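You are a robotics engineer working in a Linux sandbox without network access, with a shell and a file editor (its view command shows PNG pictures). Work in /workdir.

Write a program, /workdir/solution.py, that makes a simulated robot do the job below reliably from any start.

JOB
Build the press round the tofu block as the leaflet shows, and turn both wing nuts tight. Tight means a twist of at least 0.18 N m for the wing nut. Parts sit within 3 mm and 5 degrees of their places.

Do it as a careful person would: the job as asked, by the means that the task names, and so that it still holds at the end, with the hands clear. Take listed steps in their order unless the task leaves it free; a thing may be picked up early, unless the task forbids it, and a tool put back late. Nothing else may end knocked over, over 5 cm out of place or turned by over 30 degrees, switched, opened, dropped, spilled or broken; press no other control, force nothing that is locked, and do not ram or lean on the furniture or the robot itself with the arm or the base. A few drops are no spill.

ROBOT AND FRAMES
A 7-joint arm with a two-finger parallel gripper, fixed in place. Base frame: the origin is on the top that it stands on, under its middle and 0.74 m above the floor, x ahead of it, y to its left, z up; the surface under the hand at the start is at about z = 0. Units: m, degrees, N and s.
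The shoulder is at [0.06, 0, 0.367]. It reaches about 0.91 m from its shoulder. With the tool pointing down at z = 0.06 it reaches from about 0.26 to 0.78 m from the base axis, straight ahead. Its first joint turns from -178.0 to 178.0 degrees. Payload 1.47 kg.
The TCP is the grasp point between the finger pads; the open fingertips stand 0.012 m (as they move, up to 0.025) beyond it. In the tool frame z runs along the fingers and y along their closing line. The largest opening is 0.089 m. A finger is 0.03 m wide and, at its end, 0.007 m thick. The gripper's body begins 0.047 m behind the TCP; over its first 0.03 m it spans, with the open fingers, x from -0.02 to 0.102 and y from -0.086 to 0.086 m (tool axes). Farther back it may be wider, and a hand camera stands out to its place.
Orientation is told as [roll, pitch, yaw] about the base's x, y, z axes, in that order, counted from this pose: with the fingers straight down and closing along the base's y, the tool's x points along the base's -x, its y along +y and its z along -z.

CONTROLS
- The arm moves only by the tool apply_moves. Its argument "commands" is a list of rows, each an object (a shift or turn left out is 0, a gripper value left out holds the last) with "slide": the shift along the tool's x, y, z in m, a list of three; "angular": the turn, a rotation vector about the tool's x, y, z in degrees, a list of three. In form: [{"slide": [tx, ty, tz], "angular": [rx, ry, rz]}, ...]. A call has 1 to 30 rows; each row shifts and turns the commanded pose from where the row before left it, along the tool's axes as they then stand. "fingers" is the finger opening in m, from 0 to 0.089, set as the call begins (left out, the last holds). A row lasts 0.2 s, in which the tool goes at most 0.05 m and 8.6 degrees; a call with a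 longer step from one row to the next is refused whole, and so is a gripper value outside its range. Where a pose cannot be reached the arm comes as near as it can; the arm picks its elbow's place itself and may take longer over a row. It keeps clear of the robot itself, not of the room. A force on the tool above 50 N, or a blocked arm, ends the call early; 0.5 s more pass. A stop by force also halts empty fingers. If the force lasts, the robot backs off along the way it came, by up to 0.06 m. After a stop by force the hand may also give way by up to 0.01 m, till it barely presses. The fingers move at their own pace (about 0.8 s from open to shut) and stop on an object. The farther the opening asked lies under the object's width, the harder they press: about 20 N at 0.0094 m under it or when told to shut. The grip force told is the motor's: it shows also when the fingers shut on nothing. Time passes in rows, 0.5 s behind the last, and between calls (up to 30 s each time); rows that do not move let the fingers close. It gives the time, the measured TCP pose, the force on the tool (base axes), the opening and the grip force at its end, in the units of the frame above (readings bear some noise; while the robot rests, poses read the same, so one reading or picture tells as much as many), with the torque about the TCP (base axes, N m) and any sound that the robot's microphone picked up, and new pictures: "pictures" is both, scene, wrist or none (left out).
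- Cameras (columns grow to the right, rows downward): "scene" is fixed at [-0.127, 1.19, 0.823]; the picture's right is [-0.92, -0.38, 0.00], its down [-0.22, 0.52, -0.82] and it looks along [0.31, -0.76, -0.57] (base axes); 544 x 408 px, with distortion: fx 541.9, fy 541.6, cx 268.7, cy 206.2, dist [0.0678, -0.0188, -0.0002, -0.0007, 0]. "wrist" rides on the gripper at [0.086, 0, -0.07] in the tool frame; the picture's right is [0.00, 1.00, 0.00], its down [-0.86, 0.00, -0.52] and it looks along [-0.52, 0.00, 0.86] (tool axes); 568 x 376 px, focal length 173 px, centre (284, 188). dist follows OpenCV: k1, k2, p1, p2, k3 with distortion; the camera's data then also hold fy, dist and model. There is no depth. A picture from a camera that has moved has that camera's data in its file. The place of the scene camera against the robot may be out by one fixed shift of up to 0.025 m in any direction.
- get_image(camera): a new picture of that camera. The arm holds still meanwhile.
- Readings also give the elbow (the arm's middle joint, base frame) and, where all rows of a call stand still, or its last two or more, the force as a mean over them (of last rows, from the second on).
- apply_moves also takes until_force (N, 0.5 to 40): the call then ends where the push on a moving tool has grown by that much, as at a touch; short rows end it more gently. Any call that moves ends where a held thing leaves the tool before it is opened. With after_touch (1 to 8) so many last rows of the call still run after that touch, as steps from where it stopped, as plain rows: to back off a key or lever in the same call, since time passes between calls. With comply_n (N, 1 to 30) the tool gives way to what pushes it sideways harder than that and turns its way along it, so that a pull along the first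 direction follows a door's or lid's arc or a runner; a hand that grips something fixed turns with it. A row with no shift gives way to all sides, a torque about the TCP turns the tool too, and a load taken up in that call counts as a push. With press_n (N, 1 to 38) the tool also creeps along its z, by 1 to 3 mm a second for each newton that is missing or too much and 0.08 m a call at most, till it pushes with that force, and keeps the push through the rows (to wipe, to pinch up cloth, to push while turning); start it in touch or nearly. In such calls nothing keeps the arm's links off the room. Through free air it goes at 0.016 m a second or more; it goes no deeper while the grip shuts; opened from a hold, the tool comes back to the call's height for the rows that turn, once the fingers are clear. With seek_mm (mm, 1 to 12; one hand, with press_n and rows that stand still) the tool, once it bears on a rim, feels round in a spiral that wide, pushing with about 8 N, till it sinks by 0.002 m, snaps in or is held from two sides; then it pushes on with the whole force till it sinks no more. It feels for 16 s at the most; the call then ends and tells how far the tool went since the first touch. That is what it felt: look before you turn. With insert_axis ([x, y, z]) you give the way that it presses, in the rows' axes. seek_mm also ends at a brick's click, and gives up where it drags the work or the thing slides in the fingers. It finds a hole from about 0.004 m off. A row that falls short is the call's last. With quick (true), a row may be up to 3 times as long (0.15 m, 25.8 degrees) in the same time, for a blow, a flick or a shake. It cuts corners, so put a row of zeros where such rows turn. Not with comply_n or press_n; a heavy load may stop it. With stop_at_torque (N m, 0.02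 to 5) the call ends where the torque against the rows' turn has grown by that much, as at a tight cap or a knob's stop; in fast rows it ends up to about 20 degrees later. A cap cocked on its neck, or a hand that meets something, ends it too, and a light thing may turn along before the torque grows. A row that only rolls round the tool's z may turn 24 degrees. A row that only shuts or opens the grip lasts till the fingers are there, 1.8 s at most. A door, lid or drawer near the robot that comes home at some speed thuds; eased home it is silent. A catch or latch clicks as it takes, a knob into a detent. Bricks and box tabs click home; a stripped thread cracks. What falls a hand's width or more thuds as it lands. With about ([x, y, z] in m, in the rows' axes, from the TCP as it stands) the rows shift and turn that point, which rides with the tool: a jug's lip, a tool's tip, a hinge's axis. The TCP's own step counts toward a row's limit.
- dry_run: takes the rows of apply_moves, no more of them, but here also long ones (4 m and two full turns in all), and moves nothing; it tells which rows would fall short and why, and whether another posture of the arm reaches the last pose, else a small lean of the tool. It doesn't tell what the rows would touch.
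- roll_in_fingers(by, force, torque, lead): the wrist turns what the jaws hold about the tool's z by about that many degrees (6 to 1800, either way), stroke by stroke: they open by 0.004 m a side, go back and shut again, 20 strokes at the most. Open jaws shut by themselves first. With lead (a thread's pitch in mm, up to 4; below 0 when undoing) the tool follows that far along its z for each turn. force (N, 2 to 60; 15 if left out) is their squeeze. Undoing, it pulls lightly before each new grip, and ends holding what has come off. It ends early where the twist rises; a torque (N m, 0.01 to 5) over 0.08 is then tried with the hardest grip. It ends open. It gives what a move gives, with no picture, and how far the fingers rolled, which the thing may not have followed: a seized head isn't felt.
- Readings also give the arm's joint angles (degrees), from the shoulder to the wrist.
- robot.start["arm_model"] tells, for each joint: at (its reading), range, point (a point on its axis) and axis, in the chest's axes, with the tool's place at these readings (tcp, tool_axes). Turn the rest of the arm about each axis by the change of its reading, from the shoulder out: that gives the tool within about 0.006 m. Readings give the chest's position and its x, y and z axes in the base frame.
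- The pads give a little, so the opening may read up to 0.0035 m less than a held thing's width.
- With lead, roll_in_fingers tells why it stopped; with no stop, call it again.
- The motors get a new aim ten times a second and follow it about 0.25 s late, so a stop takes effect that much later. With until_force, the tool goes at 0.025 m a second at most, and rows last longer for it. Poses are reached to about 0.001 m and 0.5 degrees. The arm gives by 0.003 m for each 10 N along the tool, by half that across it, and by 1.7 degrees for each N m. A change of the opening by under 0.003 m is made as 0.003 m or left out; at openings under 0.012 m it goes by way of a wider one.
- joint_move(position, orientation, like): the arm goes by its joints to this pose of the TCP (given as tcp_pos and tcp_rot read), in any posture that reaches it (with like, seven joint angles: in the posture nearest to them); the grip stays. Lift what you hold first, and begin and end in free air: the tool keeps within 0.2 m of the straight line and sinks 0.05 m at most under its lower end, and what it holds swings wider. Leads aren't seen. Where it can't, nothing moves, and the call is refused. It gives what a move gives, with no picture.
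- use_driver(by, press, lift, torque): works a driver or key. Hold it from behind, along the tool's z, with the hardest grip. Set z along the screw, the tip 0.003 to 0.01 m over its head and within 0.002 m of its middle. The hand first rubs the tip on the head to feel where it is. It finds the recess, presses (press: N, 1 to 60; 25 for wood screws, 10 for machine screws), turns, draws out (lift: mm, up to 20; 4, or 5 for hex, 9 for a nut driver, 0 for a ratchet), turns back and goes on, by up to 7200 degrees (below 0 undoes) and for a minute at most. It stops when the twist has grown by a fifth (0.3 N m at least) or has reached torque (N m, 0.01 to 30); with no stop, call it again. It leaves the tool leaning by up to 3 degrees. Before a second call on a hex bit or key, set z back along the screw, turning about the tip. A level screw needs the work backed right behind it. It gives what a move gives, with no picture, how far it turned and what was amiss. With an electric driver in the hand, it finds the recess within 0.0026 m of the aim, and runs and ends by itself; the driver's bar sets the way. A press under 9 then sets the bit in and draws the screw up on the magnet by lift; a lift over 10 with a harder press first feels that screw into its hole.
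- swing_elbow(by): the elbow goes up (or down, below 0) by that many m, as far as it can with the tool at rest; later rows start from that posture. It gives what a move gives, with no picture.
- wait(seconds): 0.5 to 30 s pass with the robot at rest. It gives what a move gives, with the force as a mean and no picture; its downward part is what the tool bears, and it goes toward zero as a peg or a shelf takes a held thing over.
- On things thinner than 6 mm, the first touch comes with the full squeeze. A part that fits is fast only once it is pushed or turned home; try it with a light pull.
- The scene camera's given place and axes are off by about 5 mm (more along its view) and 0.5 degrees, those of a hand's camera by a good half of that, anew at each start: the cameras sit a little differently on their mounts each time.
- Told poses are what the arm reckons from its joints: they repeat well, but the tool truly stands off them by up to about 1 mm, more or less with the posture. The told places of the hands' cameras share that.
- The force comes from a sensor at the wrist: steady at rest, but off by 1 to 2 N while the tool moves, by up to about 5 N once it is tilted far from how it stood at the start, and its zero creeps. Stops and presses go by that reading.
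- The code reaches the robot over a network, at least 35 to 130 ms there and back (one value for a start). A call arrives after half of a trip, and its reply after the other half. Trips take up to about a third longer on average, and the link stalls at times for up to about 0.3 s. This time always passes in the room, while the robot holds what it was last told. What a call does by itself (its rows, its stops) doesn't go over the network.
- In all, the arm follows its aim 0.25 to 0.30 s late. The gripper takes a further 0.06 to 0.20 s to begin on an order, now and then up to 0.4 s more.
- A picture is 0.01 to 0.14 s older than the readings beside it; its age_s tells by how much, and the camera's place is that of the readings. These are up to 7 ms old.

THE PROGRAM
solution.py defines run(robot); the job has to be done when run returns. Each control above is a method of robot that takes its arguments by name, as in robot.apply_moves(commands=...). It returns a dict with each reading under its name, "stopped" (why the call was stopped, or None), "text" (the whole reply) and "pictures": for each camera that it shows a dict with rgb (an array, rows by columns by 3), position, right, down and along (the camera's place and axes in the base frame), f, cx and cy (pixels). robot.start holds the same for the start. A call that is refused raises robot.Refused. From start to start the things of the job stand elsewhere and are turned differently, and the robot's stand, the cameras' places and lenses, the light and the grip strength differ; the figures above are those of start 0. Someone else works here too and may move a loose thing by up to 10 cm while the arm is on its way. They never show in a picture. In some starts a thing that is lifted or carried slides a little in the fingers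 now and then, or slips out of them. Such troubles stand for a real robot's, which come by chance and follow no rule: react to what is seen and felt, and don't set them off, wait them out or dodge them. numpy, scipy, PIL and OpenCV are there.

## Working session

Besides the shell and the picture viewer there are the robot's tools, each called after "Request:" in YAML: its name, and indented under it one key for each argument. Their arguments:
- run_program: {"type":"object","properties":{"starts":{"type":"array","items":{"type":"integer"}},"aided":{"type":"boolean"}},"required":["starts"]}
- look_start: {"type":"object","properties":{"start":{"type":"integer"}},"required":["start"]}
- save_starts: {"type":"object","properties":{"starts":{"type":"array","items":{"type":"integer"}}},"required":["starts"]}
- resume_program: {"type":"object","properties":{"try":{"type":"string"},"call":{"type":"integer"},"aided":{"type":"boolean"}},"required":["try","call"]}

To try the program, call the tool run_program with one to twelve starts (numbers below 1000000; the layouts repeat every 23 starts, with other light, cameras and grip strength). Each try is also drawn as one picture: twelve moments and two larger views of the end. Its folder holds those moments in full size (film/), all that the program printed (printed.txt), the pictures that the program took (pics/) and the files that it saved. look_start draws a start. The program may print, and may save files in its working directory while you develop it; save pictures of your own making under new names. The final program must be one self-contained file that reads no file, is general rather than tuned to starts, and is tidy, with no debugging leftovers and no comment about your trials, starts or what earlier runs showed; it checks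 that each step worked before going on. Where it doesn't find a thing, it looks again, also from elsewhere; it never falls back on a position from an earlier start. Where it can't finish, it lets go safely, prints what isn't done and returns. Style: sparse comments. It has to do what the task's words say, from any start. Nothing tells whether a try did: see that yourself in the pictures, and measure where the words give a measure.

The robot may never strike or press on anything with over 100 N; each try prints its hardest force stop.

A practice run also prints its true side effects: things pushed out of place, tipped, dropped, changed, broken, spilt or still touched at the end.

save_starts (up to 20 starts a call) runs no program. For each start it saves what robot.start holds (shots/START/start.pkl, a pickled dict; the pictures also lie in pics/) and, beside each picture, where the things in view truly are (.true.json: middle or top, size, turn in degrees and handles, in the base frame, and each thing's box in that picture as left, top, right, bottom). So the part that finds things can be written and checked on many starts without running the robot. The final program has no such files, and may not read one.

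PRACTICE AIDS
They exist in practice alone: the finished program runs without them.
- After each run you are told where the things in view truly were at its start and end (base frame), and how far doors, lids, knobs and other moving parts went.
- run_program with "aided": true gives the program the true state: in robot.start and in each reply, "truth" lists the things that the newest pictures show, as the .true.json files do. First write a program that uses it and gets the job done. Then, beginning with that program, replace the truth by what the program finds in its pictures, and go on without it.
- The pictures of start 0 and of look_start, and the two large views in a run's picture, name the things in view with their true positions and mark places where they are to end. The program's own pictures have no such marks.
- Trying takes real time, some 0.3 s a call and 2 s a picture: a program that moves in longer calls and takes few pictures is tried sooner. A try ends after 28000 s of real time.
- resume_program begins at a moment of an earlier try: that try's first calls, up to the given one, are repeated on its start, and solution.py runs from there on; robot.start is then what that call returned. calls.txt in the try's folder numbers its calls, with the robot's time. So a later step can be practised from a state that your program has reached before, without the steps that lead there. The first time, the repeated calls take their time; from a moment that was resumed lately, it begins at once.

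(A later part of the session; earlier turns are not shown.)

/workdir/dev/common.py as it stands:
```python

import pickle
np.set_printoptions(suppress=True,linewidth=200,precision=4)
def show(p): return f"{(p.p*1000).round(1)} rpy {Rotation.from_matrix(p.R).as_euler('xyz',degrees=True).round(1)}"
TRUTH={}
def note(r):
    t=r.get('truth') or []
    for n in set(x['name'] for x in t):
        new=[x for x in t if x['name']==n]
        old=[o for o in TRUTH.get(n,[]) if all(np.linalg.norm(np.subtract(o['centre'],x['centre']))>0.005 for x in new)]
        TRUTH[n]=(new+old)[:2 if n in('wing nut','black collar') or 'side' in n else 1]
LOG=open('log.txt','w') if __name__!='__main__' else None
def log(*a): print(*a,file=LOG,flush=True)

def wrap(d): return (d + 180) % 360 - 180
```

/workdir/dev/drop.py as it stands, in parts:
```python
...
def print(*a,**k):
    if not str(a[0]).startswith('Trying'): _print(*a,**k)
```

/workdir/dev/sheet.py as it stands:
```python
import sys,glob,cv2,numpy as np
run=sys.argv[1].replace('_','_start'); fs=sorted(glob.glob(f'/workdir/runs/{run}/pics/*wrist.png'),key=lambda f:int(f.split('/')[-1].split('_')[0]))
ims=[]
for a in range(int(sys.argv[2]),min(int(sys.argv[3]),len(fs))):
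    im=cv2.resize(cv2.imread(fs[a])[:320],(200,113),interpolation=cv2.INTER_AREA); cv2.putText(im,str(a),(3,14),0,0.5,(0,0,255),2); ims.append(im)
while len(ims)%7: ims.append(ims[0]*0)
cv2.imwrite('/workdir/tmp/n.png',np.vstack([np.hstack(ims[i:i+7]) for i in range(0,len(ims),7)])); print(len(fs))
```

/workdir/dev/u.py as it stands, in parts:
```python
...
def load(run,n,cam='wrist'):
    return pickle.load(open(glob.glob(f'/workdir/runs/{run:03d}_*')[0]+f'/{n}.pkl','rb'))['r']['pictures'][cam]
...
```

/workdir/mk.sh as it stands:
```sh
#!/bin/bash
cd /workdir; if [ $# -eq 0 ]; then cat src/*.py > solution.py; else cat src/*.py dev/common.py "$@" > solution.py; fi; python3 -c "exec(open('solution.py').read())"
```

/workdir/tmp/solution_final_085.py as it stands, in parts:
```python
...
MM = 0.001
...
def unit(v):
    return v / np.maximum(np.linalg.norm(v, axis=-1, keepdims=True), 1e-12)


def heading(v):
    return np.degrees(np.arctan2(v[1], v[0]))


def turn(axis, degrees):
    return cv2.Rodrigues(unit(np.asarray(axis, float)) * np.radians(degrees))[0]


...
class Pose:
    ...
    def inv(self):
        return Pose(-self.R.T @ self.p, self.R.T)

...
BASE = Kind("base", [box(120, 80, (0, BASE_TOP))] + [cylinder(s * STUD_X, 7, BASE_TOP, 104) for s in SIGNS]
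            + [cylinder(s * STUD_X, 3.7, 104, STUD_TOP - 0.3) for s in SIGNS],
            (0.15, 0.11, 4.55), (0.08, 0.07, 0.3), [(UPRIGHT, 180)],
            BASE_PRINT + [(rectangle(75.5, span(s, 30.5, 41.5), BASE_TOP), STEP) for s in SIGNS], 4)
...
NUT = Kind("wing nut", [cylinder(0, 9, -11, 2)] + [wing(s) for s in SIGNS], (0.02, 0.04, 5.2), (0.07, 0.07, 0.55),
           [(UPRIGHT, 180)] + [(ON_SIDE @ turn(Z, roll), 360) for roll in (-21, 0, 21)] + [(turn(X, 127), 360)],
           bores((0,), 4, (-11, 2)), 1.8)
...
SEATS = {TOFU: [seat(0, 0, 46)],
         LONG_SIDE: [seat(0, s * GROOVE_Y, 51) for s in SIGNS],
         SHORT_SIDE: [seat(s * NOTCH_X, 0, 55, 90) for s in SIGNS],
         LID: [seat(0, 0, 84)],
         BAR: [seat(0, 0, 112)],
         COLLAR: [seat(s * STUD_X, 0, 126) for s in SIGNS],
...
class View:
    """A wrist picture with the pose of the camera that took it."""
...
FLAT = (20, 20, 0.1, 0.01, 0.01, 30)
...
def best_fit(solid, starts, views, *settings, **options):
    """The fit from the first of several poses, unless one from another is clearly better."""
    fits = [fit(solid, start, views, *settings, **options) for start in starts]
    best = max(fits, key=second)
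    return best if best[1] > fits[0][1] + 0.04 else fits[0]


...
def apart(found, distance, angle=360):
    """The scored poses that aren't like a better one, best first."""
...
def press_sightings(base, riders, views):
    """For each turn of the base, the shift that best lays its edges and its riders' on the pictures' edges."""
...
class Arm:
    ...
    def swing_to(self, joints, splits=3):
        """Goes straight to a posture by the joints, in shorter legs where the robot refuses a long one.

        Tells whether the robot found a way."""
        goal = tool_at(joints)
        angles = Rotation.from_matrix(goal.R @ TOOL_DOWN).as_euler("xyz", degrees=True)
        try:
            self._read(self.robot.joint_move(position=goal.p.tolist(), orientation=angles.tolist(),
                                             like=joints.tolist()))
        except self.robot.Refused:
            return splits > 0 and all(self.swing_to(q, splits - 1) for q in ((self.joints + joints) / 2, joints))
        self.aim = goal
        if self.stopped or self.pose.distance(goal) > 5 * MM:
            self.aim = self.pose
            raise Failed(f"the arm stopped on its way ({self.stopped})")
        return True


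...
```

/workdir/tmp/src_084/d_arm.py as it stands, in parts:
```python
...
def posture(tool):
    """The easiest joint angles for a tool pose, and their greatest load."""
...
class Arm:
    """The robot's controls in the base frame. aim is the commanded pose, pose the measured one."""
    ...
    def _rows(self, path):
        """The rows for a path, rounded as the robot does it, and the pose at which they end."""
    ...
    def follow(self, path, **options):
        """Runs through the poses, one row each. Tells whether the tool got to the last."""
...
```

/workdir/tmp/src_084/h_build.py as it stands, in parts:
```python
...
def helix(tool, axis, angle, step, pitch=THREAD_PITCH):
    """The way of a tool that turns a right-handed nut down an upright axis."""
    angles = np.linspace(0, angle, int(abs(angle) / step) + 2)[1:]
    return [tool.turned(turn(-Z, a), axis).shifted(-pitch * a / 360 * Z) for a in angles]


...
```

Request:
run_program:
  starts: [129,130,131,132,133,134,135,136,137,138,139,140]

```text
start 129: the program ran to its end; ended at 1187 s after 591 calls; force stops 0; side effects: none; picture: runs/085_start129/film.png
truly, at the start (base frame, m): tofu press base middle [0.408, -0.011, 0.07], turned -130.0 degrees; tofu block middle [0.175, -0.169, 0.028], turned 152.0 degrees; long mould side middle [0.559, 0.292, 0.041], turned -136.0 degrees; short mould side middle [0.664, 0.184, 0.037], turned -136.0 degrees; black collar middle [0.311, -0.136, 0.016], turned 56.0 degrees; long mould side middle [0.611, 0.238, 0.041], turned -136.0 degrees; short mould side middle [0.716, 0.131, 0.037], turned -136.0 degrees; black collar middle [0.136, -0.241, 0.016], turned 83.0 degrees; press lid middle [0.023, -0.291, 0.03], turned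 -133.0 degrees; press bar middle [0.274, -0.388, 0.018], turned 131.0 degrees; wing nut middle [0.137, -0.427, 0.009], turned -97.0 degrees; wing nut middle [0.077, -0.342, 0.019], turned 34.0 degrees; tofu press leaflet middle [0.614, -0.218, 0.133], turned -135.0 degrees; green board middle [0.654, 0.223, 0.011], turned -136.0 degrees
truly, at the end (base frame, m): tofu press base middle [0.407, -0.013, 0.07], turned -130.0 degrees; long mould side middle [0.379, 0.011, 0.051], turned -130.0 degrees; short mould side middle [0.44, 0.028, 0.055], turned -40.0 degrees; black collar middle [0.469, 0.062, 0.126], turned -122.0 degrees; long mould side middle [0.434, -0.035, 0.051], turned -130.0 degrees; short mould side middle [0.374, -0.053, 0.055], turned -40.0 degrees; black collar middle [0.345, -0.088, 0.126], turned -138.0 degrees; press lid middle [0.406, -0.012, 0.084], turned 50.0 degrees; press bar middle [0.407, -0.012, 0.112], turned -130.0 degrees; wing nut middle [0.344, -0.088, 0.143], turned -122.0 degrees; wing nut middle [0.47, 0.063, 0.143], turned 27.0 degrees; teal board middle [0.2, -0.243, 0.005], turned -135.0 degrees; tofu press leaflet middle [0.614, -0.218, 0.133], turned -135.0 degrees
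The press is built and both wing nuts are tight.

start 130: the program ran to its end; ended at 1148 s after 569 calls; force stops 0; side effects: none; picture: runs/085_start130/film.png
truly, at the start (base frame, m): tofu press base middle [0.34, -0.319, 0.07], turned 179.0 degrees; tofu block middle [0.113, -0.218, 0.028], turned 179.0 degrees; long mould side middle [0.67, -0.198, 0.041], turned -180.0 degrees; short mould side middle [0.67, -0.348, 0.037], turned -180.0 degrees; black collar middle [0.152, -0.389, 0.016], turned -175.0 degrees; long mould side middle [0.67, -0.273, 0.041], turned -180.0 degrees; short mould side middle [0.67, -0.423, 0.037], turned -180.0 degrees; black collar middle [-0.062, -0.456, 0.016], turned -151.0 degrees; press lid middle [-0.091, -0.237, 0.03], turned -163.0 degrees; press bar middle [0.042, -0.487, 0.017], turned 69.0 degrees; wing nut middle [0.073, -0.316, 0.019], turned -93.0 degrees; wing nut middle [-0.039, -0.386, 0.019], turned -115.0 degrees; teal board middle [0.037, -0.312, 0.005], turned 179.0 degrees; tofu press leaflet middle [0.381, -0.595, 0.133], turned -179.0 degrees
truly, at the end (base frame, m): tofu press base middle [0.339, -0.318, 0.07], turned 179.0 degrees; long mould side middle [0.339, -0.282, 0.051], turned 179.0 degrees; short mould side middle [0.391, -0.319, 0.055], turned 89.0 degrees; black collar middle [0.437, -0.32, 0.126], turned -115.0 degrees; long mould side middle [0.338, -0.354, 0.051], turned 179.0 degrees; short mould side middle [0.286, -0.318, 0.055], turned -91.0 degrees; black collar middle [0.24, -0.316, 0.126], turned -121.0 degrees; press lid middle [0.339, -0.318, 0.084], turned -1.0 degrees; press bar middle [0.338, -0.318, 0.112], turned 179.0 degrees; wing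 nut middle [0.437, -0.32, 0.143], turned -10.0 degrees; wing nut middle [0.241, -0.316, 0.143], turned -53.0 degrees; teal board middle [0.037, -0.312, 0.005], turned 179.0 degrees; tofu press leaflet middle [0.381, -0.595, 0.133], turned -179.0 degrees
Trying again: the fingers didn't get down to the tofu.
The press is built and both wing nuts are tight.

start 131: the program ran to its end; ended at 1278 s after 639 calls; force stops 0; side effects: none; picture: runs/085_start131/film.png
truly, at the start (base frame, m): tofu press base middle [0.297, 0.288, 0.07], turned -88.0 degrees; tofu block middle [0.251, 0.02, 0.028], turned 42.0 degrees; long mould side middle [0.198, 0.57, 0.041], turned -90.0 degrees; short mould side middle [0.348, 0.57, 0.037], turned -90.0 degrees; black collar middle [0.318, 0.103, 0.016], turned -60.0 degrees; long mould side middle [0.273, 0.57, 0.041], turned -90.0 degrees; short mould side middle [0.423, 0.57, 0.037], turned -90.0 degrees; black collar middle [0.343, -0.025, 0.016], turned -121.0 degrees; press lid middle [0.237, -0.107, 0.03], turned 100.0 degrees; press bar middle [0.413, -0.03, 0.018], turned -90.0 degrees; wing nut middle [0.31, -0.091, 0.019], turned 27.0 degrees; wing nut middle [0.272, -0.212, 0.008], turned -10.0 degrees; green board middle [0.313, 0.59, 0.011], turned -90.0 degrees
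truly, at the end (base frame, m): tofu press base middle [0.298, 0.286, 0.07], turned -89.0 degrees; long mould side middle [0.262, 0.285, 0.051], turned -89.0 degrees; short mould side middle [0.298, 0.338, 0.055], turned -179.0 degrees; black collar middle [0.297, 0.384, 0.126], turned -21.0 degrees; long mould side middle [0.334, 0.286, 0.051], turned -89.0 degrees; short mould side middle [0.299, 0.233, 0.055], turned 1.0 degrees; black collar middle [0.3, 0.189, 0.126], turned 177.0 degrees; press lid middle [0.299, 0.286, 0.084], turned -89.0 degrees; press bar middle [0.298, 0.287, 0.112], turned 91.0 degrees; wing nut middle [0.296, 0.384, 0.143], turned 100.0 degrees; wing nut middle [0.299, 0.188, 0.143], turned 38.0 degrees; teal board middle [0.313, -0.03, 0.005], turned -90.0 degrees; tofu press leaflet middle [0.588, 0.28, 0.133], turned -90.0 degrees; green board middle [0.313, 0.59, 0.011], turned -90.0 degrees
Trying again: the wing nut isn't where it was.
The press is built and both wing nuts are tight.

start 132: the program ran to its end; ended at 1126 s after 567 calls; force stops 0; side effects: none; picture: runs/085_start132/film.png
truly, at the start (base frame, m): tofu press base middle [0.303, 0.252, 0.07], turned -89.0 degrees; tofu block middle [0.199, -0.009, 0.028], turned -90.0 degrees; long mould side middle [0.198, 0.539, 0.041], turned -89.0 degrees; short mould side middle [0.348, 0.542, 0.037], turned -89.0 degrees; black collar middle [0.281, 0.068, 0.016], turned 131.0 degrees; long mould side middle [0.273, 0.54, 0.041], turned -89.0 degrees; short mould side middle [0.422, 0.544, 0.037], turned -89.0 degrees; black collar middle [0.503, -0.065, 0.006], turned 143.0 degrees; press lid middle [0.227, -0.242, 0.03], turned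 -47.0 degrees; press bar middle [0.394, -0.083, 0.018], turned -90.0 degrees; wing nut middle [0.355, -0.115, 0.019], turned -96.0 degrees; wing nut middle [0.393, -0.251, 0.009], turned -96.0 degrees; tofu press leaflet middle [0.595, 0.249, 0.133], turned -92.0 degrees; teal board middle [0.294, -0.083, 0.005], turned -90.0 degrees
truly, at the end (base frame, m): tofu press base middle [0.303, 0.252, 0.07], turned -88.0 degrees; long mould side middle [0.267, 0.251, 0.051], turned -88.0 degrees; short mould side middle [0.301, 0.304, 0.055], turned -178.0 degrees; black collar middle [0.306, 0.154, 0.126], turned -20.0 degrees; long mould side middle [0.338, 0.253, 0.051], turned -88.0 degrees; short mould side middle [0.304, 0.2, 0.055], turned 2.0 degrees; black collar middle [0.3, 0.349, 0.126], turned -95.0 degrees; press lid middle [0.302, 0.253, 0.084], turned 92.0 degrees; press bar middle [0.302, 0.252, 0.112], turned -88.0 degrees; wing nut middle [0.3, 0.35, 0.143], turned -94.0 degrees; wing nut middle [0.305, 0.154, 0.143], turned 69.0 degrees; teal board middle [0.294, -0.083, 0.005], turned -90.0 degrees; tofu press leaflet middle [0.595, 0.249, 0.133], turned -92.0 degrees
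The press is built and both wing nuts are tight.

start 133: the program ran to its end; ended at 1190 s after 603 calls; force stops 0; side effects: none; picture: runs/085_start133/film.png
truly, at the start (base frame, m): tofu press base middle [0.342, 0.279, 0.07], turned -88.0 degrees; tofu block middle [0.212, 0.05, 0.028], turned -92.0 degrees; long mould side middle [0.191, 0.582, 0.041], turned -91.0 degrees; short mould side middle [0.341, 0.58, 0.037], turned -91.0 degrees; black collar middle [0.283, 0.123, 0.016], turned -60.0 degrees; long mould side middle [0.266, 0.581, 0.041], turned -91.0 degrees; short mould side middle [0.416, 0.579, 0.037], turned -91.0 degrees; black collar middle [0.272, -0.007, 0.016], turned -92.0 degrees; press lid middle [0.233, -0.118, 0.03], turned 0.0 degrees; press bar middle [0.405, -0.117, 0.018], turned 64.0 degrees; wing nut middle [0.314, -0.068, 0.021], turned -92.0 degrees; wing nut middle [0.31, 0.027, 0.019], turned 84.0 degrees; green board middle [0.306, 0.601, 0.011], turned -91.0 degrees; tofu press leaflet middle [0.598, 0.228, 0.133], turned -89.0 degrees
truly, at the end (base frame, m): tofu press base middle [0.342, 0.278, 0.07], turned -88.0 degrees; long mould side middle [0.306, 0.277, 0.051], turned -88.0 degrees; short mould side middle [0.34, 0.331, 0.055], turned -178.0 degrees; black collar middle [0.339, 0.377, 0.126], turned 143.0 degrees; long mould side middle [0.378, 0.28, 0.051], turned -88.0 degrees; short mould side middle [0.345, 0.227, 0.055], turned 2.0 degrees; black collar middle [0.347, 0.181, 0.126], turned 159.0 degrees; press lid middle [0.342, 0.279, 0.084], turned 92.0 degrees; press bar middle [0.343, 0.279, 0.112], turned -87.0 degrees; wing nut middle [0.338, 0.376, 0.143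], turned 99.0 degrees; wing nut middle [0.346, 0.181, 0.143], turned -124.0 degrees; tofu press leaflet middle [0.598, 0.228, 0.133], turned -89.0 degrees; teal board middle [0.305, -0.028, 0.005], turned -92.0 degrees
Trying again: the long side doesn't sit right.
The press is built and both wing nuts are tight.

start 134: the program ran to its end; ended at 1145 s after 576 calls; force stops 0; side effects: none; picture: runs/085_start134/film.png
truly, at the start (base frame, m): tofu press base middle [0.456, 0.058, 0.07], turned -148.0 degrees; tofu block middle [0.273, -0.065, 0.028], turned 39.0 degrees; long mould side middle [0.614, 0.334, 0.041], turned -135.0 degrees; short mould side middle [0.72, 0.228, 0.037], turned -135.0 degrees; black collar middle [0.39, -0.113, 0.016], turned -118.0 degrees; long mould side middle [0.667, 0.281, 0.041], turned -135.0 degrees; short mould side middle [0.773, 0.174, 0.037], turned -135.0 degrees; black collar middle [0.321, -0.171, 0.016], turned -42.0 degrees; press lid middle [0.095, -0.228, 0.03], turned 28.0 degrees; press bar middle [0.316, -0.253, 0.018], turned -136.0 degrees; wing nut middle [0.281, -0.207, 0.019], turned -172.0 degrees; wing nut middle [0.203, -0.349, 0.019], turned -86.0 degrees; tofu press leaflet middle [0.684, -0.147, 0.133], turned -135.0 degrees
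truly, at the end (base frame, m): tofu press base middle [0.455, 0.056, 0.07], turned -149.0 degrees; long mould side middle [0.436, 0.087, 0.051], turned -149.0 degrees; short mould side middle [0.499, 0.083, 0.055], turned 121.0 degrees; black collar middle [0.539, 0.107, 0.126], turned 18.0 degrees; long mould side middle [0.474, 0.025, 0.051], turned -149.0 degrees; short mould side middle [0.411, 0.03, 0.055], turned -59.0 degrees; black collar middle [0.372, 0.005, 0.126], turned 124.0 degrees; press lid middle [0.455, 0.056, 0.084], turned 32.0 degrees; press bar middle [0.456, 0.056, 0.112], turned 32.0 degrees; wing nut middle [0.538, 0.107, 0.143], turned -128.0 degrees; wing nut middle [0.371, 0.005, 0.143], turned 173.0 degrees; teal board middle [0.247, -0.181, 0.005], turned -136.0 degrees; tofu press leaflet middle [0.684, -0.147, 0.133], turned -135.0 degrees
The press is built and both wing nuts are tight.

start 135: the program ran to its end; ended at 1347 s after 683 calls; force stops 0; side effects: none; picture: runs/085_start135/film.png
truly, at the start (base frame, m): tofu press base middle [0.366, 0.287, 0.07], turned -95.0 degrees; tofu block middle [0.201, 0.037, 0.028], turned -89.0 degrees; long mould side middle [0.198, 0.57, 0.041], turned -90.0 degrees; short mould side middle [0.348, 0.57, 0.037], turned -90.0 degrees; black collar middle [0.363, 0.107, 0.016], turned -120.0 degrees; long mould side middle [0.273, 0.57, 0.041], turned -90.0 degrees; short mould side middle [0.423, 0.57, 0.037], turned -90.0 degrees; black collar middle [0.267, -0.006, 0.016], turned 47.0 degrees; press lid middle [0.223, -0.126, 0.03], turned -127.0 degrees; press bar middle [0.475, -0.086, 0.017], turned -22.0 degrees; wing nut middle [0.381, -0.206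, 0.009], turned 97.0 degrees; wing nut middle [0.256, -0.222, 0.009], turned -112.0 degrees; green board middle [0.313, 0.59, 0.011], turned -90.0 degrees; tofu press leaflet middle [0.591, 0.266, 0.133], turned -88.0 degrees
truly, at the end (base frame, m): tofu press base middle [0.367, 0.287, 0.07], turned -94.0 degrees; long mould side middle [0.403, 0.285, 0.051], turned 86.0 degrees; short mould side middle [0.371, 0.34, 0.055], turned 176.0 degrees; black collar middle [0.373, 0.385, 0.126], turned -93.0 degrees; long mould side middle [0.331, 0.29, 0.051], turned -94.0 degrees; short mould side middle [0.364, 0.236, 0.055], turned -4.0 degrees; black collar middle [0.36, 0.19, 0.126], turned -175.0 degrees; press lid middle [0.368, 0.288, 0.084], turned -94.0 degrees; press bar middle [0.367, 0.287, 0.112], turned 86.0 degrees; wing nut middle [0.374, 0.385, 0.143], turned 169.0 degrees; wing nut middle [0.36, 0.19, 0.143], turned 91.0 degrees; tofu press leaflet middle [0.591, 0.266, 0.133], turned -88.0 degrees; teal board middle [0.296, -0.037, 0.005], turned -89.0 degrees
Trying again: the hand didn't get there (stopped in row 4: the held thing left the tool; the commanded pose is now the measured one).
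Trying again: the long side isn't in the fingers.
Trying again: the wing nut isn't in the fingers.
Trying again: the arm stopped on its way (the held thing left the tool; the commanded pose is now the measured one).
The press is built and both wing nuts are tight.

start 136: the program ran to its end; ended at 1228 s after 605 calls; force stops 0; side effects: none; picture: runs/085_start136/film.png
truly, at the start (base frame, m): tofu press base middle [0.322, 0.245, 0.07], turned -6.0 degrees; tofu block middle [0.237, -0.266, 0.024], turned -172.0 degrees; long mould side middle [0.198, 0.52, 0.041], turned -90.0 degrees; short mould side middle [0.348, 0.52, 0.037], turned -90.0 degrees; black collar middle [0.255, 0.013, 0.016], turned 48.0 degrees; long mould side middle [0.273, 0.52, 0.041], turned -90.0 degrees; short mould side middle [0.423, 0.52, 0.037], turned -90.0 degrees; black collar middle [0.411, -0.258, 0.006], turned -150.0 degrees; press lid middle [0.254, -0.111, 0.03], turned -95.0 degrees; press bar middle [0.419, -0.061, 0.018], turned 93.0 degrees; wing nut middle [0.338, -0.09, 0.019], turned 165.0 degrees; wing nut middle [0.333, -0.252, 0.009], turned 116.0 degrees; green board middle [0.313, 0.54, 0.011], turned -90.0 degrees
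truly, at the end (base frame, m): tofu press base middle [0.321, 0.243, 0.07], turned -6.0 degrees; long mould side middle [0.318, 0.208, 0.051], turned 174.0 degrees; short mould side middle [0.373, 0.239, 0.055], turned -96.0 degrees; black collar middle [0.418, 0.233, 0.126], turned 151.0 degrees; long mould side middle [0.325, 0.279, 0.051], turned 174.0 degrees; short mould side middle [0.269, 0.249, 0.055], turned 84.0 degrees; black collar middle [0.224, 0.254, 0.126], turned -75.0 degrees; press lid middle [0.322, 0.243, 0.084], turned 174.0 degrees; press bar middle [0.321, 0.244, 0.112], turned 174.0 degrees; wing nut middle [0.418, 0.233, 0.143], turned -114.0 degrees; wing nut middle [0.224, 0.253, 0.143], turned 121.0 degrees; green board middle [0.313, 0.54, 0.011], turned -90.0 degrees; tofu press leaflet middle [0.597, 0.166, 0.133], turned -89.0 degrees; teal board middle [0.308, -0.081, 0.005], turned -89.0 degrees
Trying again: the wing nut isn't where it was.
The press is built and both wing nuts are tight.

start 137: the program ran to its end; ended at 1787 s after 821 calls; force stops 1, the hardest at 50 N; side effects: none; picture: runs/085_start137/film.png
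truly, at the start (base frame, m): tofu press base middle [0.486, 0.042, 0.07], turned -136.0 degrees; tofu block middle [0.274, -0.019, 0.028], turned 29.0 degrees; long mould side middle [0.614, 0.334, 0.041], turned -135.0 degrees; short mould side middle [0.72, 0.228, 0.037], turned -135.0 degrees; black collar middle [0.402, -0.086, 0.016], turned -46.0 degrees; long mould side middle [0.667, 0.281, 0.041], turned -135.0 degrees; short mould side middle [0.773, 0.174, 0.037], turned -135.0 degrees; black collar middle [0.289, -0.138, 0.016], turned -138.0 degrees; press lid middle [0.197, -0.124, 0.03], turned -110.0 degrees; press bar middle [0.317, -0.276, 0.018], turned -166.0 degrees; wing nut middle [0.247, -0.191, 0.019], turned 100.0 degrees; tofu press leaflet middle [0.679, -0.159, 0.133], turned -136.0 degrees; teal board middle [0.253, -0.158, 0.005], turned -138.0 degrees
truly, at the end (base frame, m): tofu press base middle [0.485, 0.043, 0.07], turned -137.0 degrees; long mould side middle [0.509, 0.016, 0.051], turned -137.0 degrees; short mould side middle [0.522, 0.078, 0.055], turned 133.0 degrees; black collar middle [0.557, 0.11, 0.126], turned 110.0 degrees; long mould side middle [0.46, 0.069, 0.051], turned -137.0 degrees; short mould side middle [0.447, 0.007, 0.055], turned 133.0 degrees; black collar middle [0.414, -0.024, 0.126], turned -115.0 degrees; press lid middle [0.486, 0.043, 0.084], turned -137.0 degrees; press bar middle [0.486, 0.043, 0.112], turned -137.0 degrees; wing nut middle [0.556, 0.11, 0.143], turned 34.0 degrees; wing nut middle [0.414, -0.025, 0.143], turned -81.0 degrees; teal board middle [0.253, -0.158, 0.005], turned -138.0 degrees; tofu press leaflet middle [0.679, -0.159, 0.133], turned -136.0 degrees
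Trying again: the long side isn't in the fingers.
Trying again: the long side isn't in the fingers.
Trying again: the fingers didn't get down to the lid.
Trying again: the arm stopped on its way (the held thing left the tool; the commanded pose is now the measured one).
Trying again: the collar isn't where it was.
Trying again: the arm stopped on its way (the held thing left the tool; the commanded pose is now the measured one).
Trying again: the wing nut isn't in the fingers.
Trying again: the wing nut isn't in the fingers.
The press is built and both wing nuts are tight.

start 138: the program ran to its end; ended at 1900 s after 884 calls; force stops 1, the hardest at 78 N; side effects: none; picture: runs/085_start138/film.png
truly, at the start (base frame, m): tofu press base middle [0.254, 0.185, 0.07], turned 84.0 degrees; tofu block middle [0.218, -0.055, 0.028], turned -90.0 degrees; long mould side middle [0.192, 0.482, 0.041], turned -87.0 degrees; short mould side middle [0.342, 0.49, 0.037], turned -87.0 degrees; black collar middle [0.384, -0.044, 0.016], turned 7.0 degrees; long mould side middle [0.267, 0.486, 0.041], turned -87.0 degrees; short mould side middle [0.417, 0.493, 0.037], turned -87.0 degrees; black collar middle [0.277, -0.143, 0.016], turned -113.0 degrees; press lid middle [0.218, -0.2, 0.03], turned -90.0 degrees; press bar middle [0.484, -0.184, 0.015], turned 96.0 degrees; wing nut middle [0.278, -0.285, 0.019], turned -115.0 degrees; wing nut middle [0.303, -0.21, 0.019], turned 61.0 degrees; teal board middle [0.313, -0.13, 0.005], turned -90.0 degrees; tofu press leaflet middle [0.592, 0.196, 0.133], turned -90.0 degrees
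truly, at the end (base frame, m): tofu press base middle [0.26, 0.14, 0.07], turned 91.0 degrees; long mould side middle [0.224, 0.14, 0.051], turned 91.0 degrees; short mould side middle [0.26, 0.193, 0.055], turned -179.0 degrees; black collar middle [0.258, 0.239, 0.126], turned -36.0 degrees; long mould side middle [0.296, 0.141, 0.051], turned -89.0 degrees; short mould side middle [0.261, 0.088, 0.055], turned 1.0 degrees; black collar middle [0.261, 0.043, 0.126], turned 52.0 degrees; press lid middle [0.262, 0.14, 0.084], turned 91.0 degrees; press bar middle [0.259, 0.141, 0.112], turned -90.0 degrees; wing nut middle [0.261, 0.042, 0.149], turned 26.0 degrees; wing nut middle [0.258, 0.238, 0.143], turned 98.0 degrees; teal board middle [0.314, -0.14, 0.005], turned -89.0 degrees
Trying again: the hand didn't get there (out of reach).
Trying again: the hand didn't get there (out of reach).
Trying again: the wing nut can't be gripped where it lies.
Trying again: the fingers didn't shut on the wing nut.
Trying again: the wing nut isn't where it was.
Trying again: the wing nut can't be gripped where it lies.
Trying again: the wing nut can't be gripped where it lies.
Trying again: the wing nut isn't where it was.
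Trying again: the wing nut isn't where it was.
Trying again: the wing nut can't be gripped where it lies.
Trying again: the wing nut can't be gripped where it lies.
Trying again: the hand didn't get there (stopped in row 5: the force on the tool passed its limit at 78 N (the readings are from after the stop); the commanded pose is now the measured one).
Trying again: the hand didn't get there (out of reach).
Trying again: the wing nut can't be gripped where it lies.
Stopped: the wing nut wasn't found. Not done: wing nut.

start 139: the program ran to its end; ended at 1231 s after 632 calls; force stops 0; side effects: none; picture: runs/085_start139/film.png
truly, at the start (base frame, m): tofu press base middle [0.338, 0.232, 0.07], turned -91.0 degrees; tofu block middle [0.204, 0.001, 0.028], turned -94.0 degrees; long mould side middle [0.188, 0.511, 0.041], turned -89.0 degrees; short mould side middle [0.338, 0.514, 0.037], turned -89.0 degrees; black collar middle [0.316, 0.069, 0.016], turned 144.0 degrees; long mould side middle [0.263, 0.513, 0.041], turned -89.0 degrees; short mould side middle [0.413, 0.515, 0.037], turned -89.0 degrees; black collar middle [0.438, -0.158, 0.016], turned -163.0 degrees; press lid middle [0.193, -0.143, 0.03], turned -94.0 degrees; press bar middle [0.392, -0.088, 0.018], turned -94.0 degrees; wing nut middle [0.271, -0.007, 0.019], turned -97.0 degrees; wing nut middle [0.33, -0.042, 0.019], turned -44.0 degrees; tofu press leaflet middle [0.598, 0.266, 0.133], turned -90.0 degrees; teal board middle [0.293, -0.081, 0.005], turned -94.0 degrees
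truly, at the end (base frame, m): tofu press base middle [0.337, 0.233, 0.07], turned -91.0 degrees; long mould side middle [0.302, 0.234, 0.051], turned -91.0 degrees; short mould side middle [0.339, 0.284, 0.055], turned 179.0 degrees; black collar middle [0.335, 0.136, 0.126], turned 9.0 degrees; long mould side middle [0.374, 0.232, 0.051], turned -91.0 degrees; short mould side middle [0.336, 0.181, 0.055], turned -1.0 degrees; black collar middle [0.34, 0.331, 0.126], turned -177.0 degrees; press lid middle [0.338, 0.233, 0.084], turned -91.0 degrees; press bar middle [0.338, 0.232, 0.112], turned 88.0 degrees; wing nut middle [0.335, 0.135, 0.143], turned -115.0 degrees; wing nut middle [0.34, 0.331, 0.143], turned 79.0 degrees; teal board middle [0.293, -0.081, 0.005], turned -94.0 degrees; tofu press leaflet middle [0.6, 0.266, 0.133], turned -90.0 degrees; green board middle [0.303, 0.533, 0.011], turned -89.0 degrees
Trying again: the wing nut isn't where it was.
The press is built and both wing nuts are tight.

start 140: the program ran to its end; ended at 1286 s after 653 calls; force stops 0; side effects: none; picture: runs/085_start140/film.png
truly, at the start (base frame, m): tofu press base middle [0.518, 0.019, 0.07], turned -135.0 degrees; tofu block middle [0.264, -0.031, 0.028], turned 27.0 degrees; long mould side middle [0.613, 0.345, 0.041], turned -138.0 degrees; short mould side middle [0.713, 0.233, 0.037], turned -138.0 degrees; black collar middle [0.384, -0.086, 0.016], turned 144.0 degrees; long mould side middle [0.663, 0.289, 0.041], turned -138.0 degrees; short mould side middle [0.763, 0.177, 0.037], turned -138.0 degrees; black collar middle [0.407, -0.252, 0.011], turned 51.0 degrees; press lid middle [0.123, -0.186, 0.03], turned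 -102.0 degrees; press bar middle [0.327, -0.222, 0.018], turned -137.0 degrees; wing nut middle [0.256, -0.152, 0.019], turned -72.0 degrees; teal board middle [0.259, -0.148, 0.005], turned -137.0 degrees
truly, at the end (base frame, m): tofu press base middle [0.518, 0.019, 0.07], turned -135.0 degrees; long mould side middle [0.493, 0.044, 0.051], turned -135.0 degrees; short mould side middle [0.555, 0.055, 0.055], turned 135.0 degrees; black collar middle [0.587, 0.088, 0.126], turned -168.0 degrees; long mould side middle [0.544, -0.007, 0.051], turned -135.0 degrees; short mould side middle [0.482, -0.018, 0.055], turned 135.0 degrees; black collar middle [0.448, -0.05, 0.126], turned -158.0 degrees; press lid middle [0.518, 0.018, 0.084], turned 45.0 degrees; press bar middle [0.518, 0.019, 0.112], turned 45.0 degrees; wing nut middle [0.587, 0.088, 0.143], turned 56.0 degrees; wing nut middle [0.449, -0.051, 0.143], turned 10.0 degrees; tofu press leaflet middle [0.663, -0.182, 0.133], turned -134.0 degrees; teal board middle [0.259, -0.148, 0.005], turned -137.0 degrees
Trying again: the fingers didn't get down to the wing nut.
The press is built and both wing nuts are tight.
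```

```bash
cd /workdir; python3 dev/sheet.py 085_138 63 140
```

```text
186
```

View /workdir/tmp/n.png

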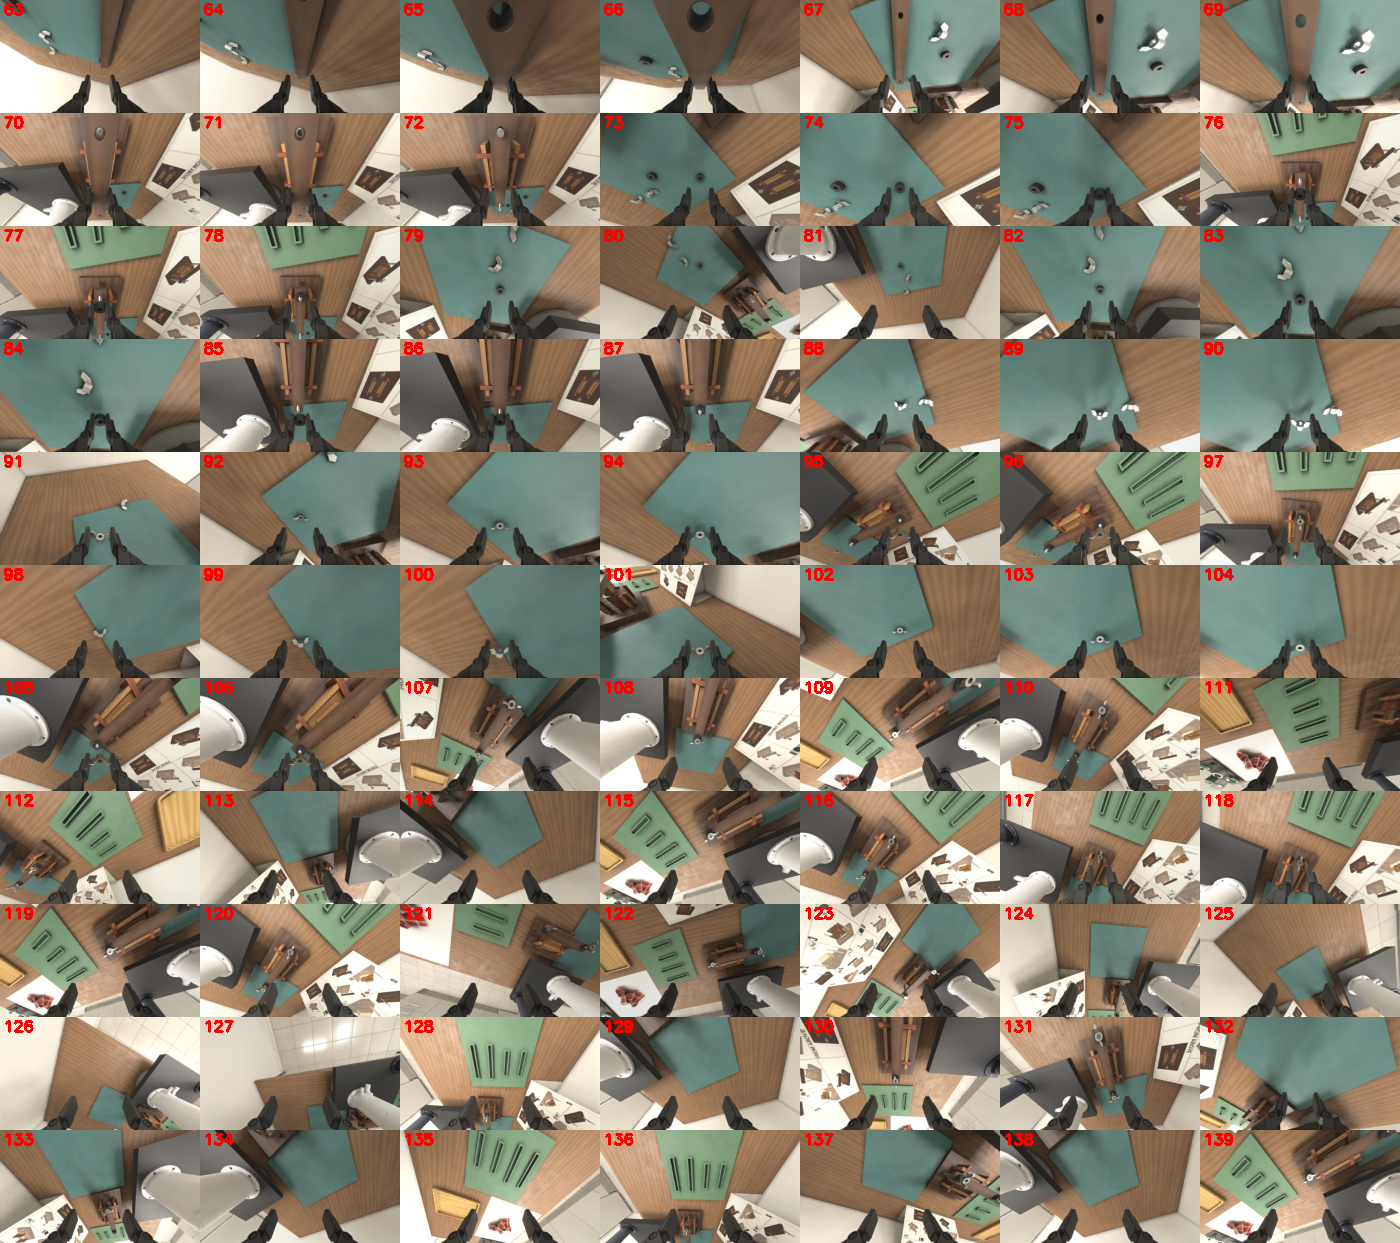

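View /workdir/runs/085_start138/film.png

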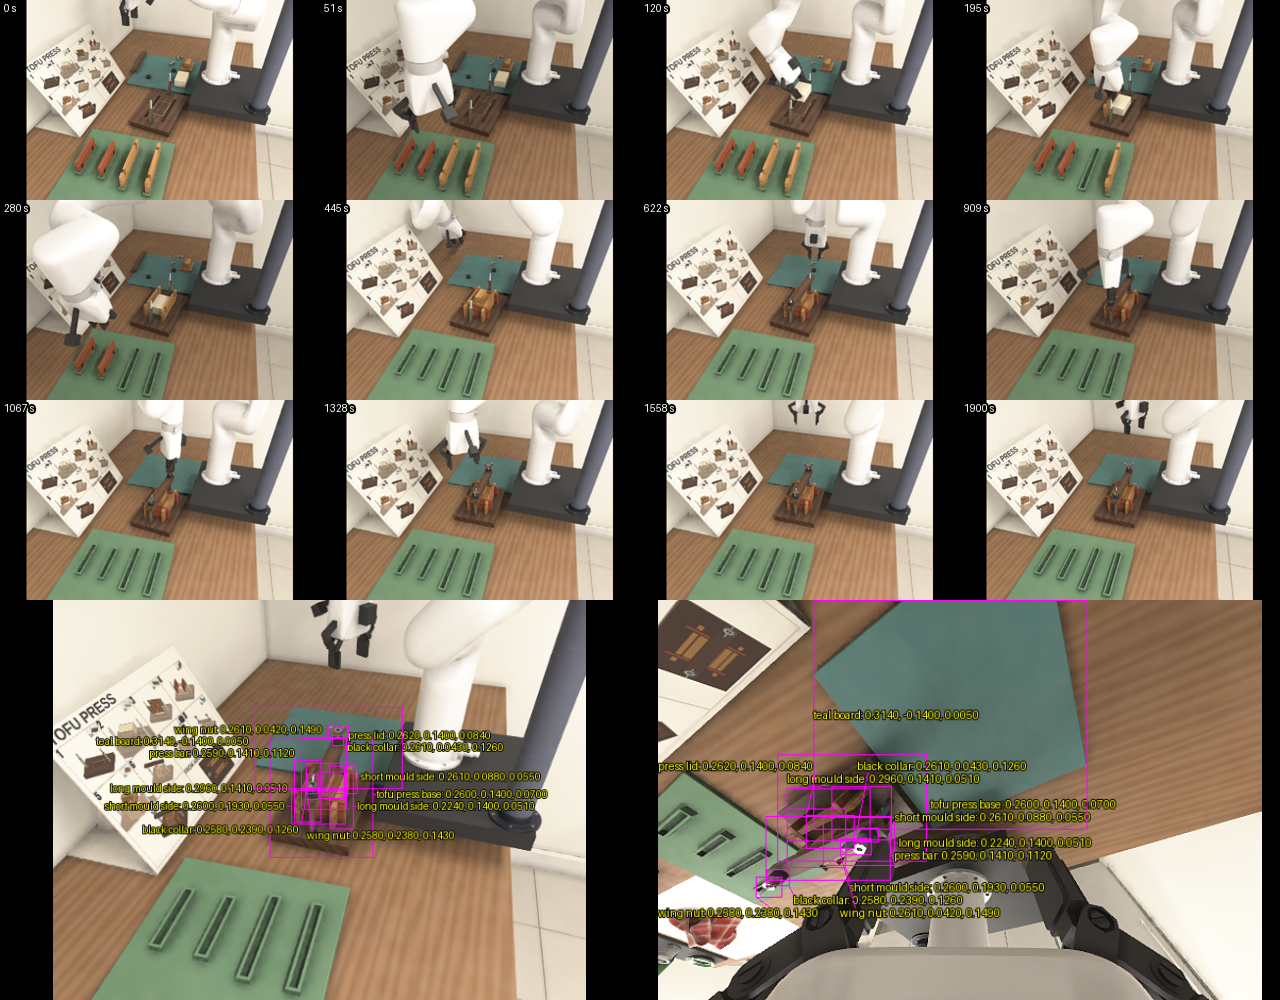

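```bash
cd /workdir; awk '/get_image/{n++} n>=105 && n<=110 {printf "%s:%s%s ", $1,$2,($4=="get_image"?"*"n:($4=="joint_move"?"J":""))}' runs/085_start138/calls.txt; echo; cat > dev/t60.py <<'E'
import sys,glob,json; exec(open('/workdir/tmp/solution_final_085.py').read())
fs=sorted(glob.glob(f'/workdir/runs/{sys.argv[1].replace("_","_start")}/pics/*wrist.png'),key=lambda f:int(f.split('/')[-1].split('_')[0]))
M=Pose([0.086,0,-0.07],np.stack([[0,1,0],unit(np.array([-0.856,0,-0.517])),unit(np.array([-0.517,0,0.856]))],1))
def view(i):
    j=json.load(open(fs[i][:-3]+'json')); j['rgb']=cv2.imread(fs[i])[...,::-1]
    u,_,v=np.linalg.svd(np.stack([j[a] for a in('right','down','along')],1)); c=Pose(j['position'],u@v); return View(j,c,c@M.inv(),0.089)
if __name__=='__main__':
  base=Pose([0.254,0.185,0],turn(Z,84)); riders=[(k,s) for k in SEATS if k is not NUT for s in SEATS[k]]
  for i in map(int,sys.argv[2:]):
    v=view(i); g=[p for _,p in itertools.islice(apart(press_sightings(base,riders,[v]),5*MM,2),5)]
    p,s=best_fit(BASE,[base]+g,[v],(),FLAT,(5,3,2,2),riders=riders); print(i,(v.tool.p*1000).round(),round(heading(v.tool.x)),'base',(p.p*1000).round(),round(heading(p.x)),round(s,2))
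E
python3 dev/t60.py 085_138 97 105 106 107 108 109 110 116 120
```

```text
535:1041.5*105 536:1042.8 537:1044.0 538:1044.1*106 539:1045.4 540:1048.5 541:1051.1 542:1052.8 543:1054.2 544:1055.4 545:1057.1 546:1058.2 547:1059.6 548:1066.8 549:1067.6 550:1068.4 551:1069.3 552:1070.2 553:1071.0 554:1071.8 555:1072.6 556:1073.4 557:1074.3 558:1075.1 559:1075.9 560:1076.7 561:1077.5 562:1078.4 563:1079.3 564:1080.1 565:1080.9 566:1081.7 567:1082.6 568:1083.4 569:1084.2 570:1085.0 571:1085.8 572:1086.7 573:1087.5 574:1088.3 575:1089.1 576:1089.9 577:1090.8 578:1091.6 579:1092.4 580:1093.2 581:1094.0 582:1094.9 583:1095.7 584:1096.5 585:1097.3 586:1098.1 587:1099.0 588:1099.8 589:1100.6 590:1101.4 591:1102.2 592:1103.0 593:1104.9 594:1105.7 595:1106.5 596:1108.0 597:1108.8 598:1109.6 599:1110.4 600:1111.2 601:1112.0 602:1112.9 603:1113.7 604:1114.5 605:1115.3 606:1116.2 607:1117.0 608:1117.8 609:1118.7 610:1119.5 611:1120.3 612:1121.2 613:1122.0 614:1122.9 615:1123.7 616:1124.5 617:1125.3 618:1126.2 619:1127.1 620:1127.9 621:1128.7 622:1129.5 623:1130.3 624:1131.2 625:1132.0 626:1132.8 627:1133.6 628:1134.5 629:1135.3 630:1136.1 631:1136.9 632:1137.7 633:1138.5 634:1139.4 635:1140.2 636:1141.1 637:1141.9 638:1142.8 639:1143.7 640:1144.5 641:1145.3 642:1147.2 643:1148.0 644:1148.8 645:1150.0 646:1151.3 647:1157.2J 648:1158.0 649:1158.0*107 650:1162.5J 651:1163.3 652:1163.3*108 653:1181.7J 654:1181.8*109 655:1186.3J 656:1186.3*110 657:1203.7J 
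97 [262. 285. 206.] 91 base [254. 184.  -0.] 84 0.6
105 [251.  91. 198.] 129 base [257. 183.  -0.] 84 0.66
106 [244.  88. 175.] 129 base [257. 183.  -0.] 84 0.59
107 [230. 136. 250.] -54 base [261. 144.  -0.] 91 0.54
108 [271.  46. 249.] 106 base [264. 137.  -0.] 91 0.6
109 [237. 237. 250.] -36 base [260. 144.  -0.] 91 0.54
110 [303. 165. 250.] 123 base [265. 138.  -0.] 91 0.59
116 [305. 228. 250.] 131 base [265. 139.  -0.] 91 0.58
120 [310. 222. 250.] 130 base [265. 139.  -0.] 91 0.59
```

```bash
cd /workdir; cat > dev/e60.py <<'E'

def run(robot):
    arm=Arm(robot); print(arm.joints,show(arm.pose),arm.opening, posture(arm.pose))
    print([(j['at'],j['range']) for j in robot.start['arm_model']['joints']] if 'arm_model' in robot.start and 'joints' in robot.start['arm_model'] else list(robot.start.get('arm_model',{})))
    path=helix(arm.aim,arm.aim.p,180,4)
    print(robot.dry_run(commands=arm._rows(path[:30])[0])['text'][:500])
    ok=arm.follow(path,stop_at_torque=0.08); print(ok,arm.joints,show(arm.pose),arm.reply['text'][:900])
E
./mk.sh dev/e60.py
```

```text
(no output)
```

Request:
resume_program:
  try: "085_start138"
  call: 547

```text
start 138: the program ran to its end; ended at 1073 s after 2 calls; force stops 0; side effects: tp nut0 is still touched; picture: runs/086_start138/film.png
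truly, at the start (base frame, m): tofu press base middle [0.254, 0.185, 0.07], turned 84.0 degrees; tofu block middle [0.218, -0.055, 0.028], turned -90.0 degrees; long mould side middle [0.192, 0.482, 0.041], turned -87.0 degrees; short mould side middle [0.342, 0.49, 0.037], turned -87.0 degrees; black collar middle [0.384, -0.044, 0.016], turned 7.0 degrees; long mould side middle [0.267, 0.486, 0.041], turned -87.0 degrees; short mould side middle [0.417, 0.493, 0.037], turned -87.0 degrees; black collar middle [0.277, -0.143, 0.016], turned -113.0 degrees; press lid middle [0.218, -0.2, 0.03], turned -90.0 degrees; press bar middle [0.484, -0.184, 0.015], turned 96.0 degrees; wing nut middle [0.278, -0.285, 0.019], turned -115.0 degrees; wing nut middle [0.303, -0.21, 0.019], turned 61.0 degrees; teal board middle [0.313, -0.13, 0.005], turned -90.0 degrees; tofu press leaflet middle [0.592, 0.196, 0.133], turned -90.0 degrees
truly, at the end (base frame, m): tofu press base middle [0.253, 0.186, 0.07], turned 85.0 degrees; long mould side middle [0.218, 0.19, 0.051], turned 85.0 degrees; short mould side middle [0.259, 0.238, 0.055], turned 175.0 degrees; black collar middle [0.262, 0.284, 0.126], turned -42.0 degrees; long mould side middle [0.289, 0.183, 0.051], turned -95.0 degrees; short mould side middle [0.249, 0.135, 0.055], turned -5.0 degrees; black collar middle [0.245, 0.089, 0.126], turned 61.0 degrees; press lid middle [0.254, 0.187, 0.084], turned 85.0 degrees; press bar middle [0.253, 0.186, 0.112], turned -96.0 degrees; wing nut middle [0.244, 0.088, 0.149], turned 36.0 degrees; wing nut middle [0.263, 0.283, 0.143], turned 92.0 degrees; teal board middle [0.313, -0.13, 0.005], turned -90.0 degrees; tofu press leaflet middle [0.599, 0.197, 0.133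], turned -89.0 degrees
[ 80.2  -8.9 -49.3 151.5 168.1 -35.1  91.7] [244.4  88.5 177.4] rpy [-179.8    0.   129.2] 0.0041 (array([ -57.0673,  -23.7934,   68.0073,  154.3773, -145.143 ,  -40.6688,   32.    ]), np.float64(0.95))
['at', 'range', 'point', 'axis', 'slides', 'tcp', 'tool_axes']
would fall short: row 25, 26, 27, 28, 29, 30 (row 25: joint 5, 7 at its end (1 is at the shoulder); short by 0.002 m and 4.0 degrees; another posture of the arm reaches the last pose)
False [ 59.9  -6.2 -32.5 151.1 174.8 -34.6 176. ] [245.1  88.3 177. ] rpy [-179.6    0.2   35.8] clock: 1072.7
tcp_pos: [0.2451, 0.0883, 0.177]
tcp_rot: [-0.4, -0.2, -144.2]
ft_force: [-1.4, 2.4, 0.0]
ft_torque: [0.06, 0.09, 0.04]
gripper_width: 0.0041
gripper_force: 26.5
joint angles: [59.9, -6.2, -32.5, 151.1, 174.8, -34.6, 176.0]
elbow: [0.091, -0.003, 0.6628]
out of reach, approached as far as the arm can: row 25 (row 25: joint 5, 7 at its end (1 is at the shoulder); short by 0.002 m and 4.0 degrees)
joints allow a turn about the tool's z of: [0.0, -360.0]
chest position: [0.0, -0.0, 0.3668]
chest axes: [[1.0, 0.0, 0.0], [0.0, 1.0, 0.0], [0.0, 0.0, 1.0]]
```

```bash
cd /workdir; ./mk.sh
```

```text
(no output)
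```

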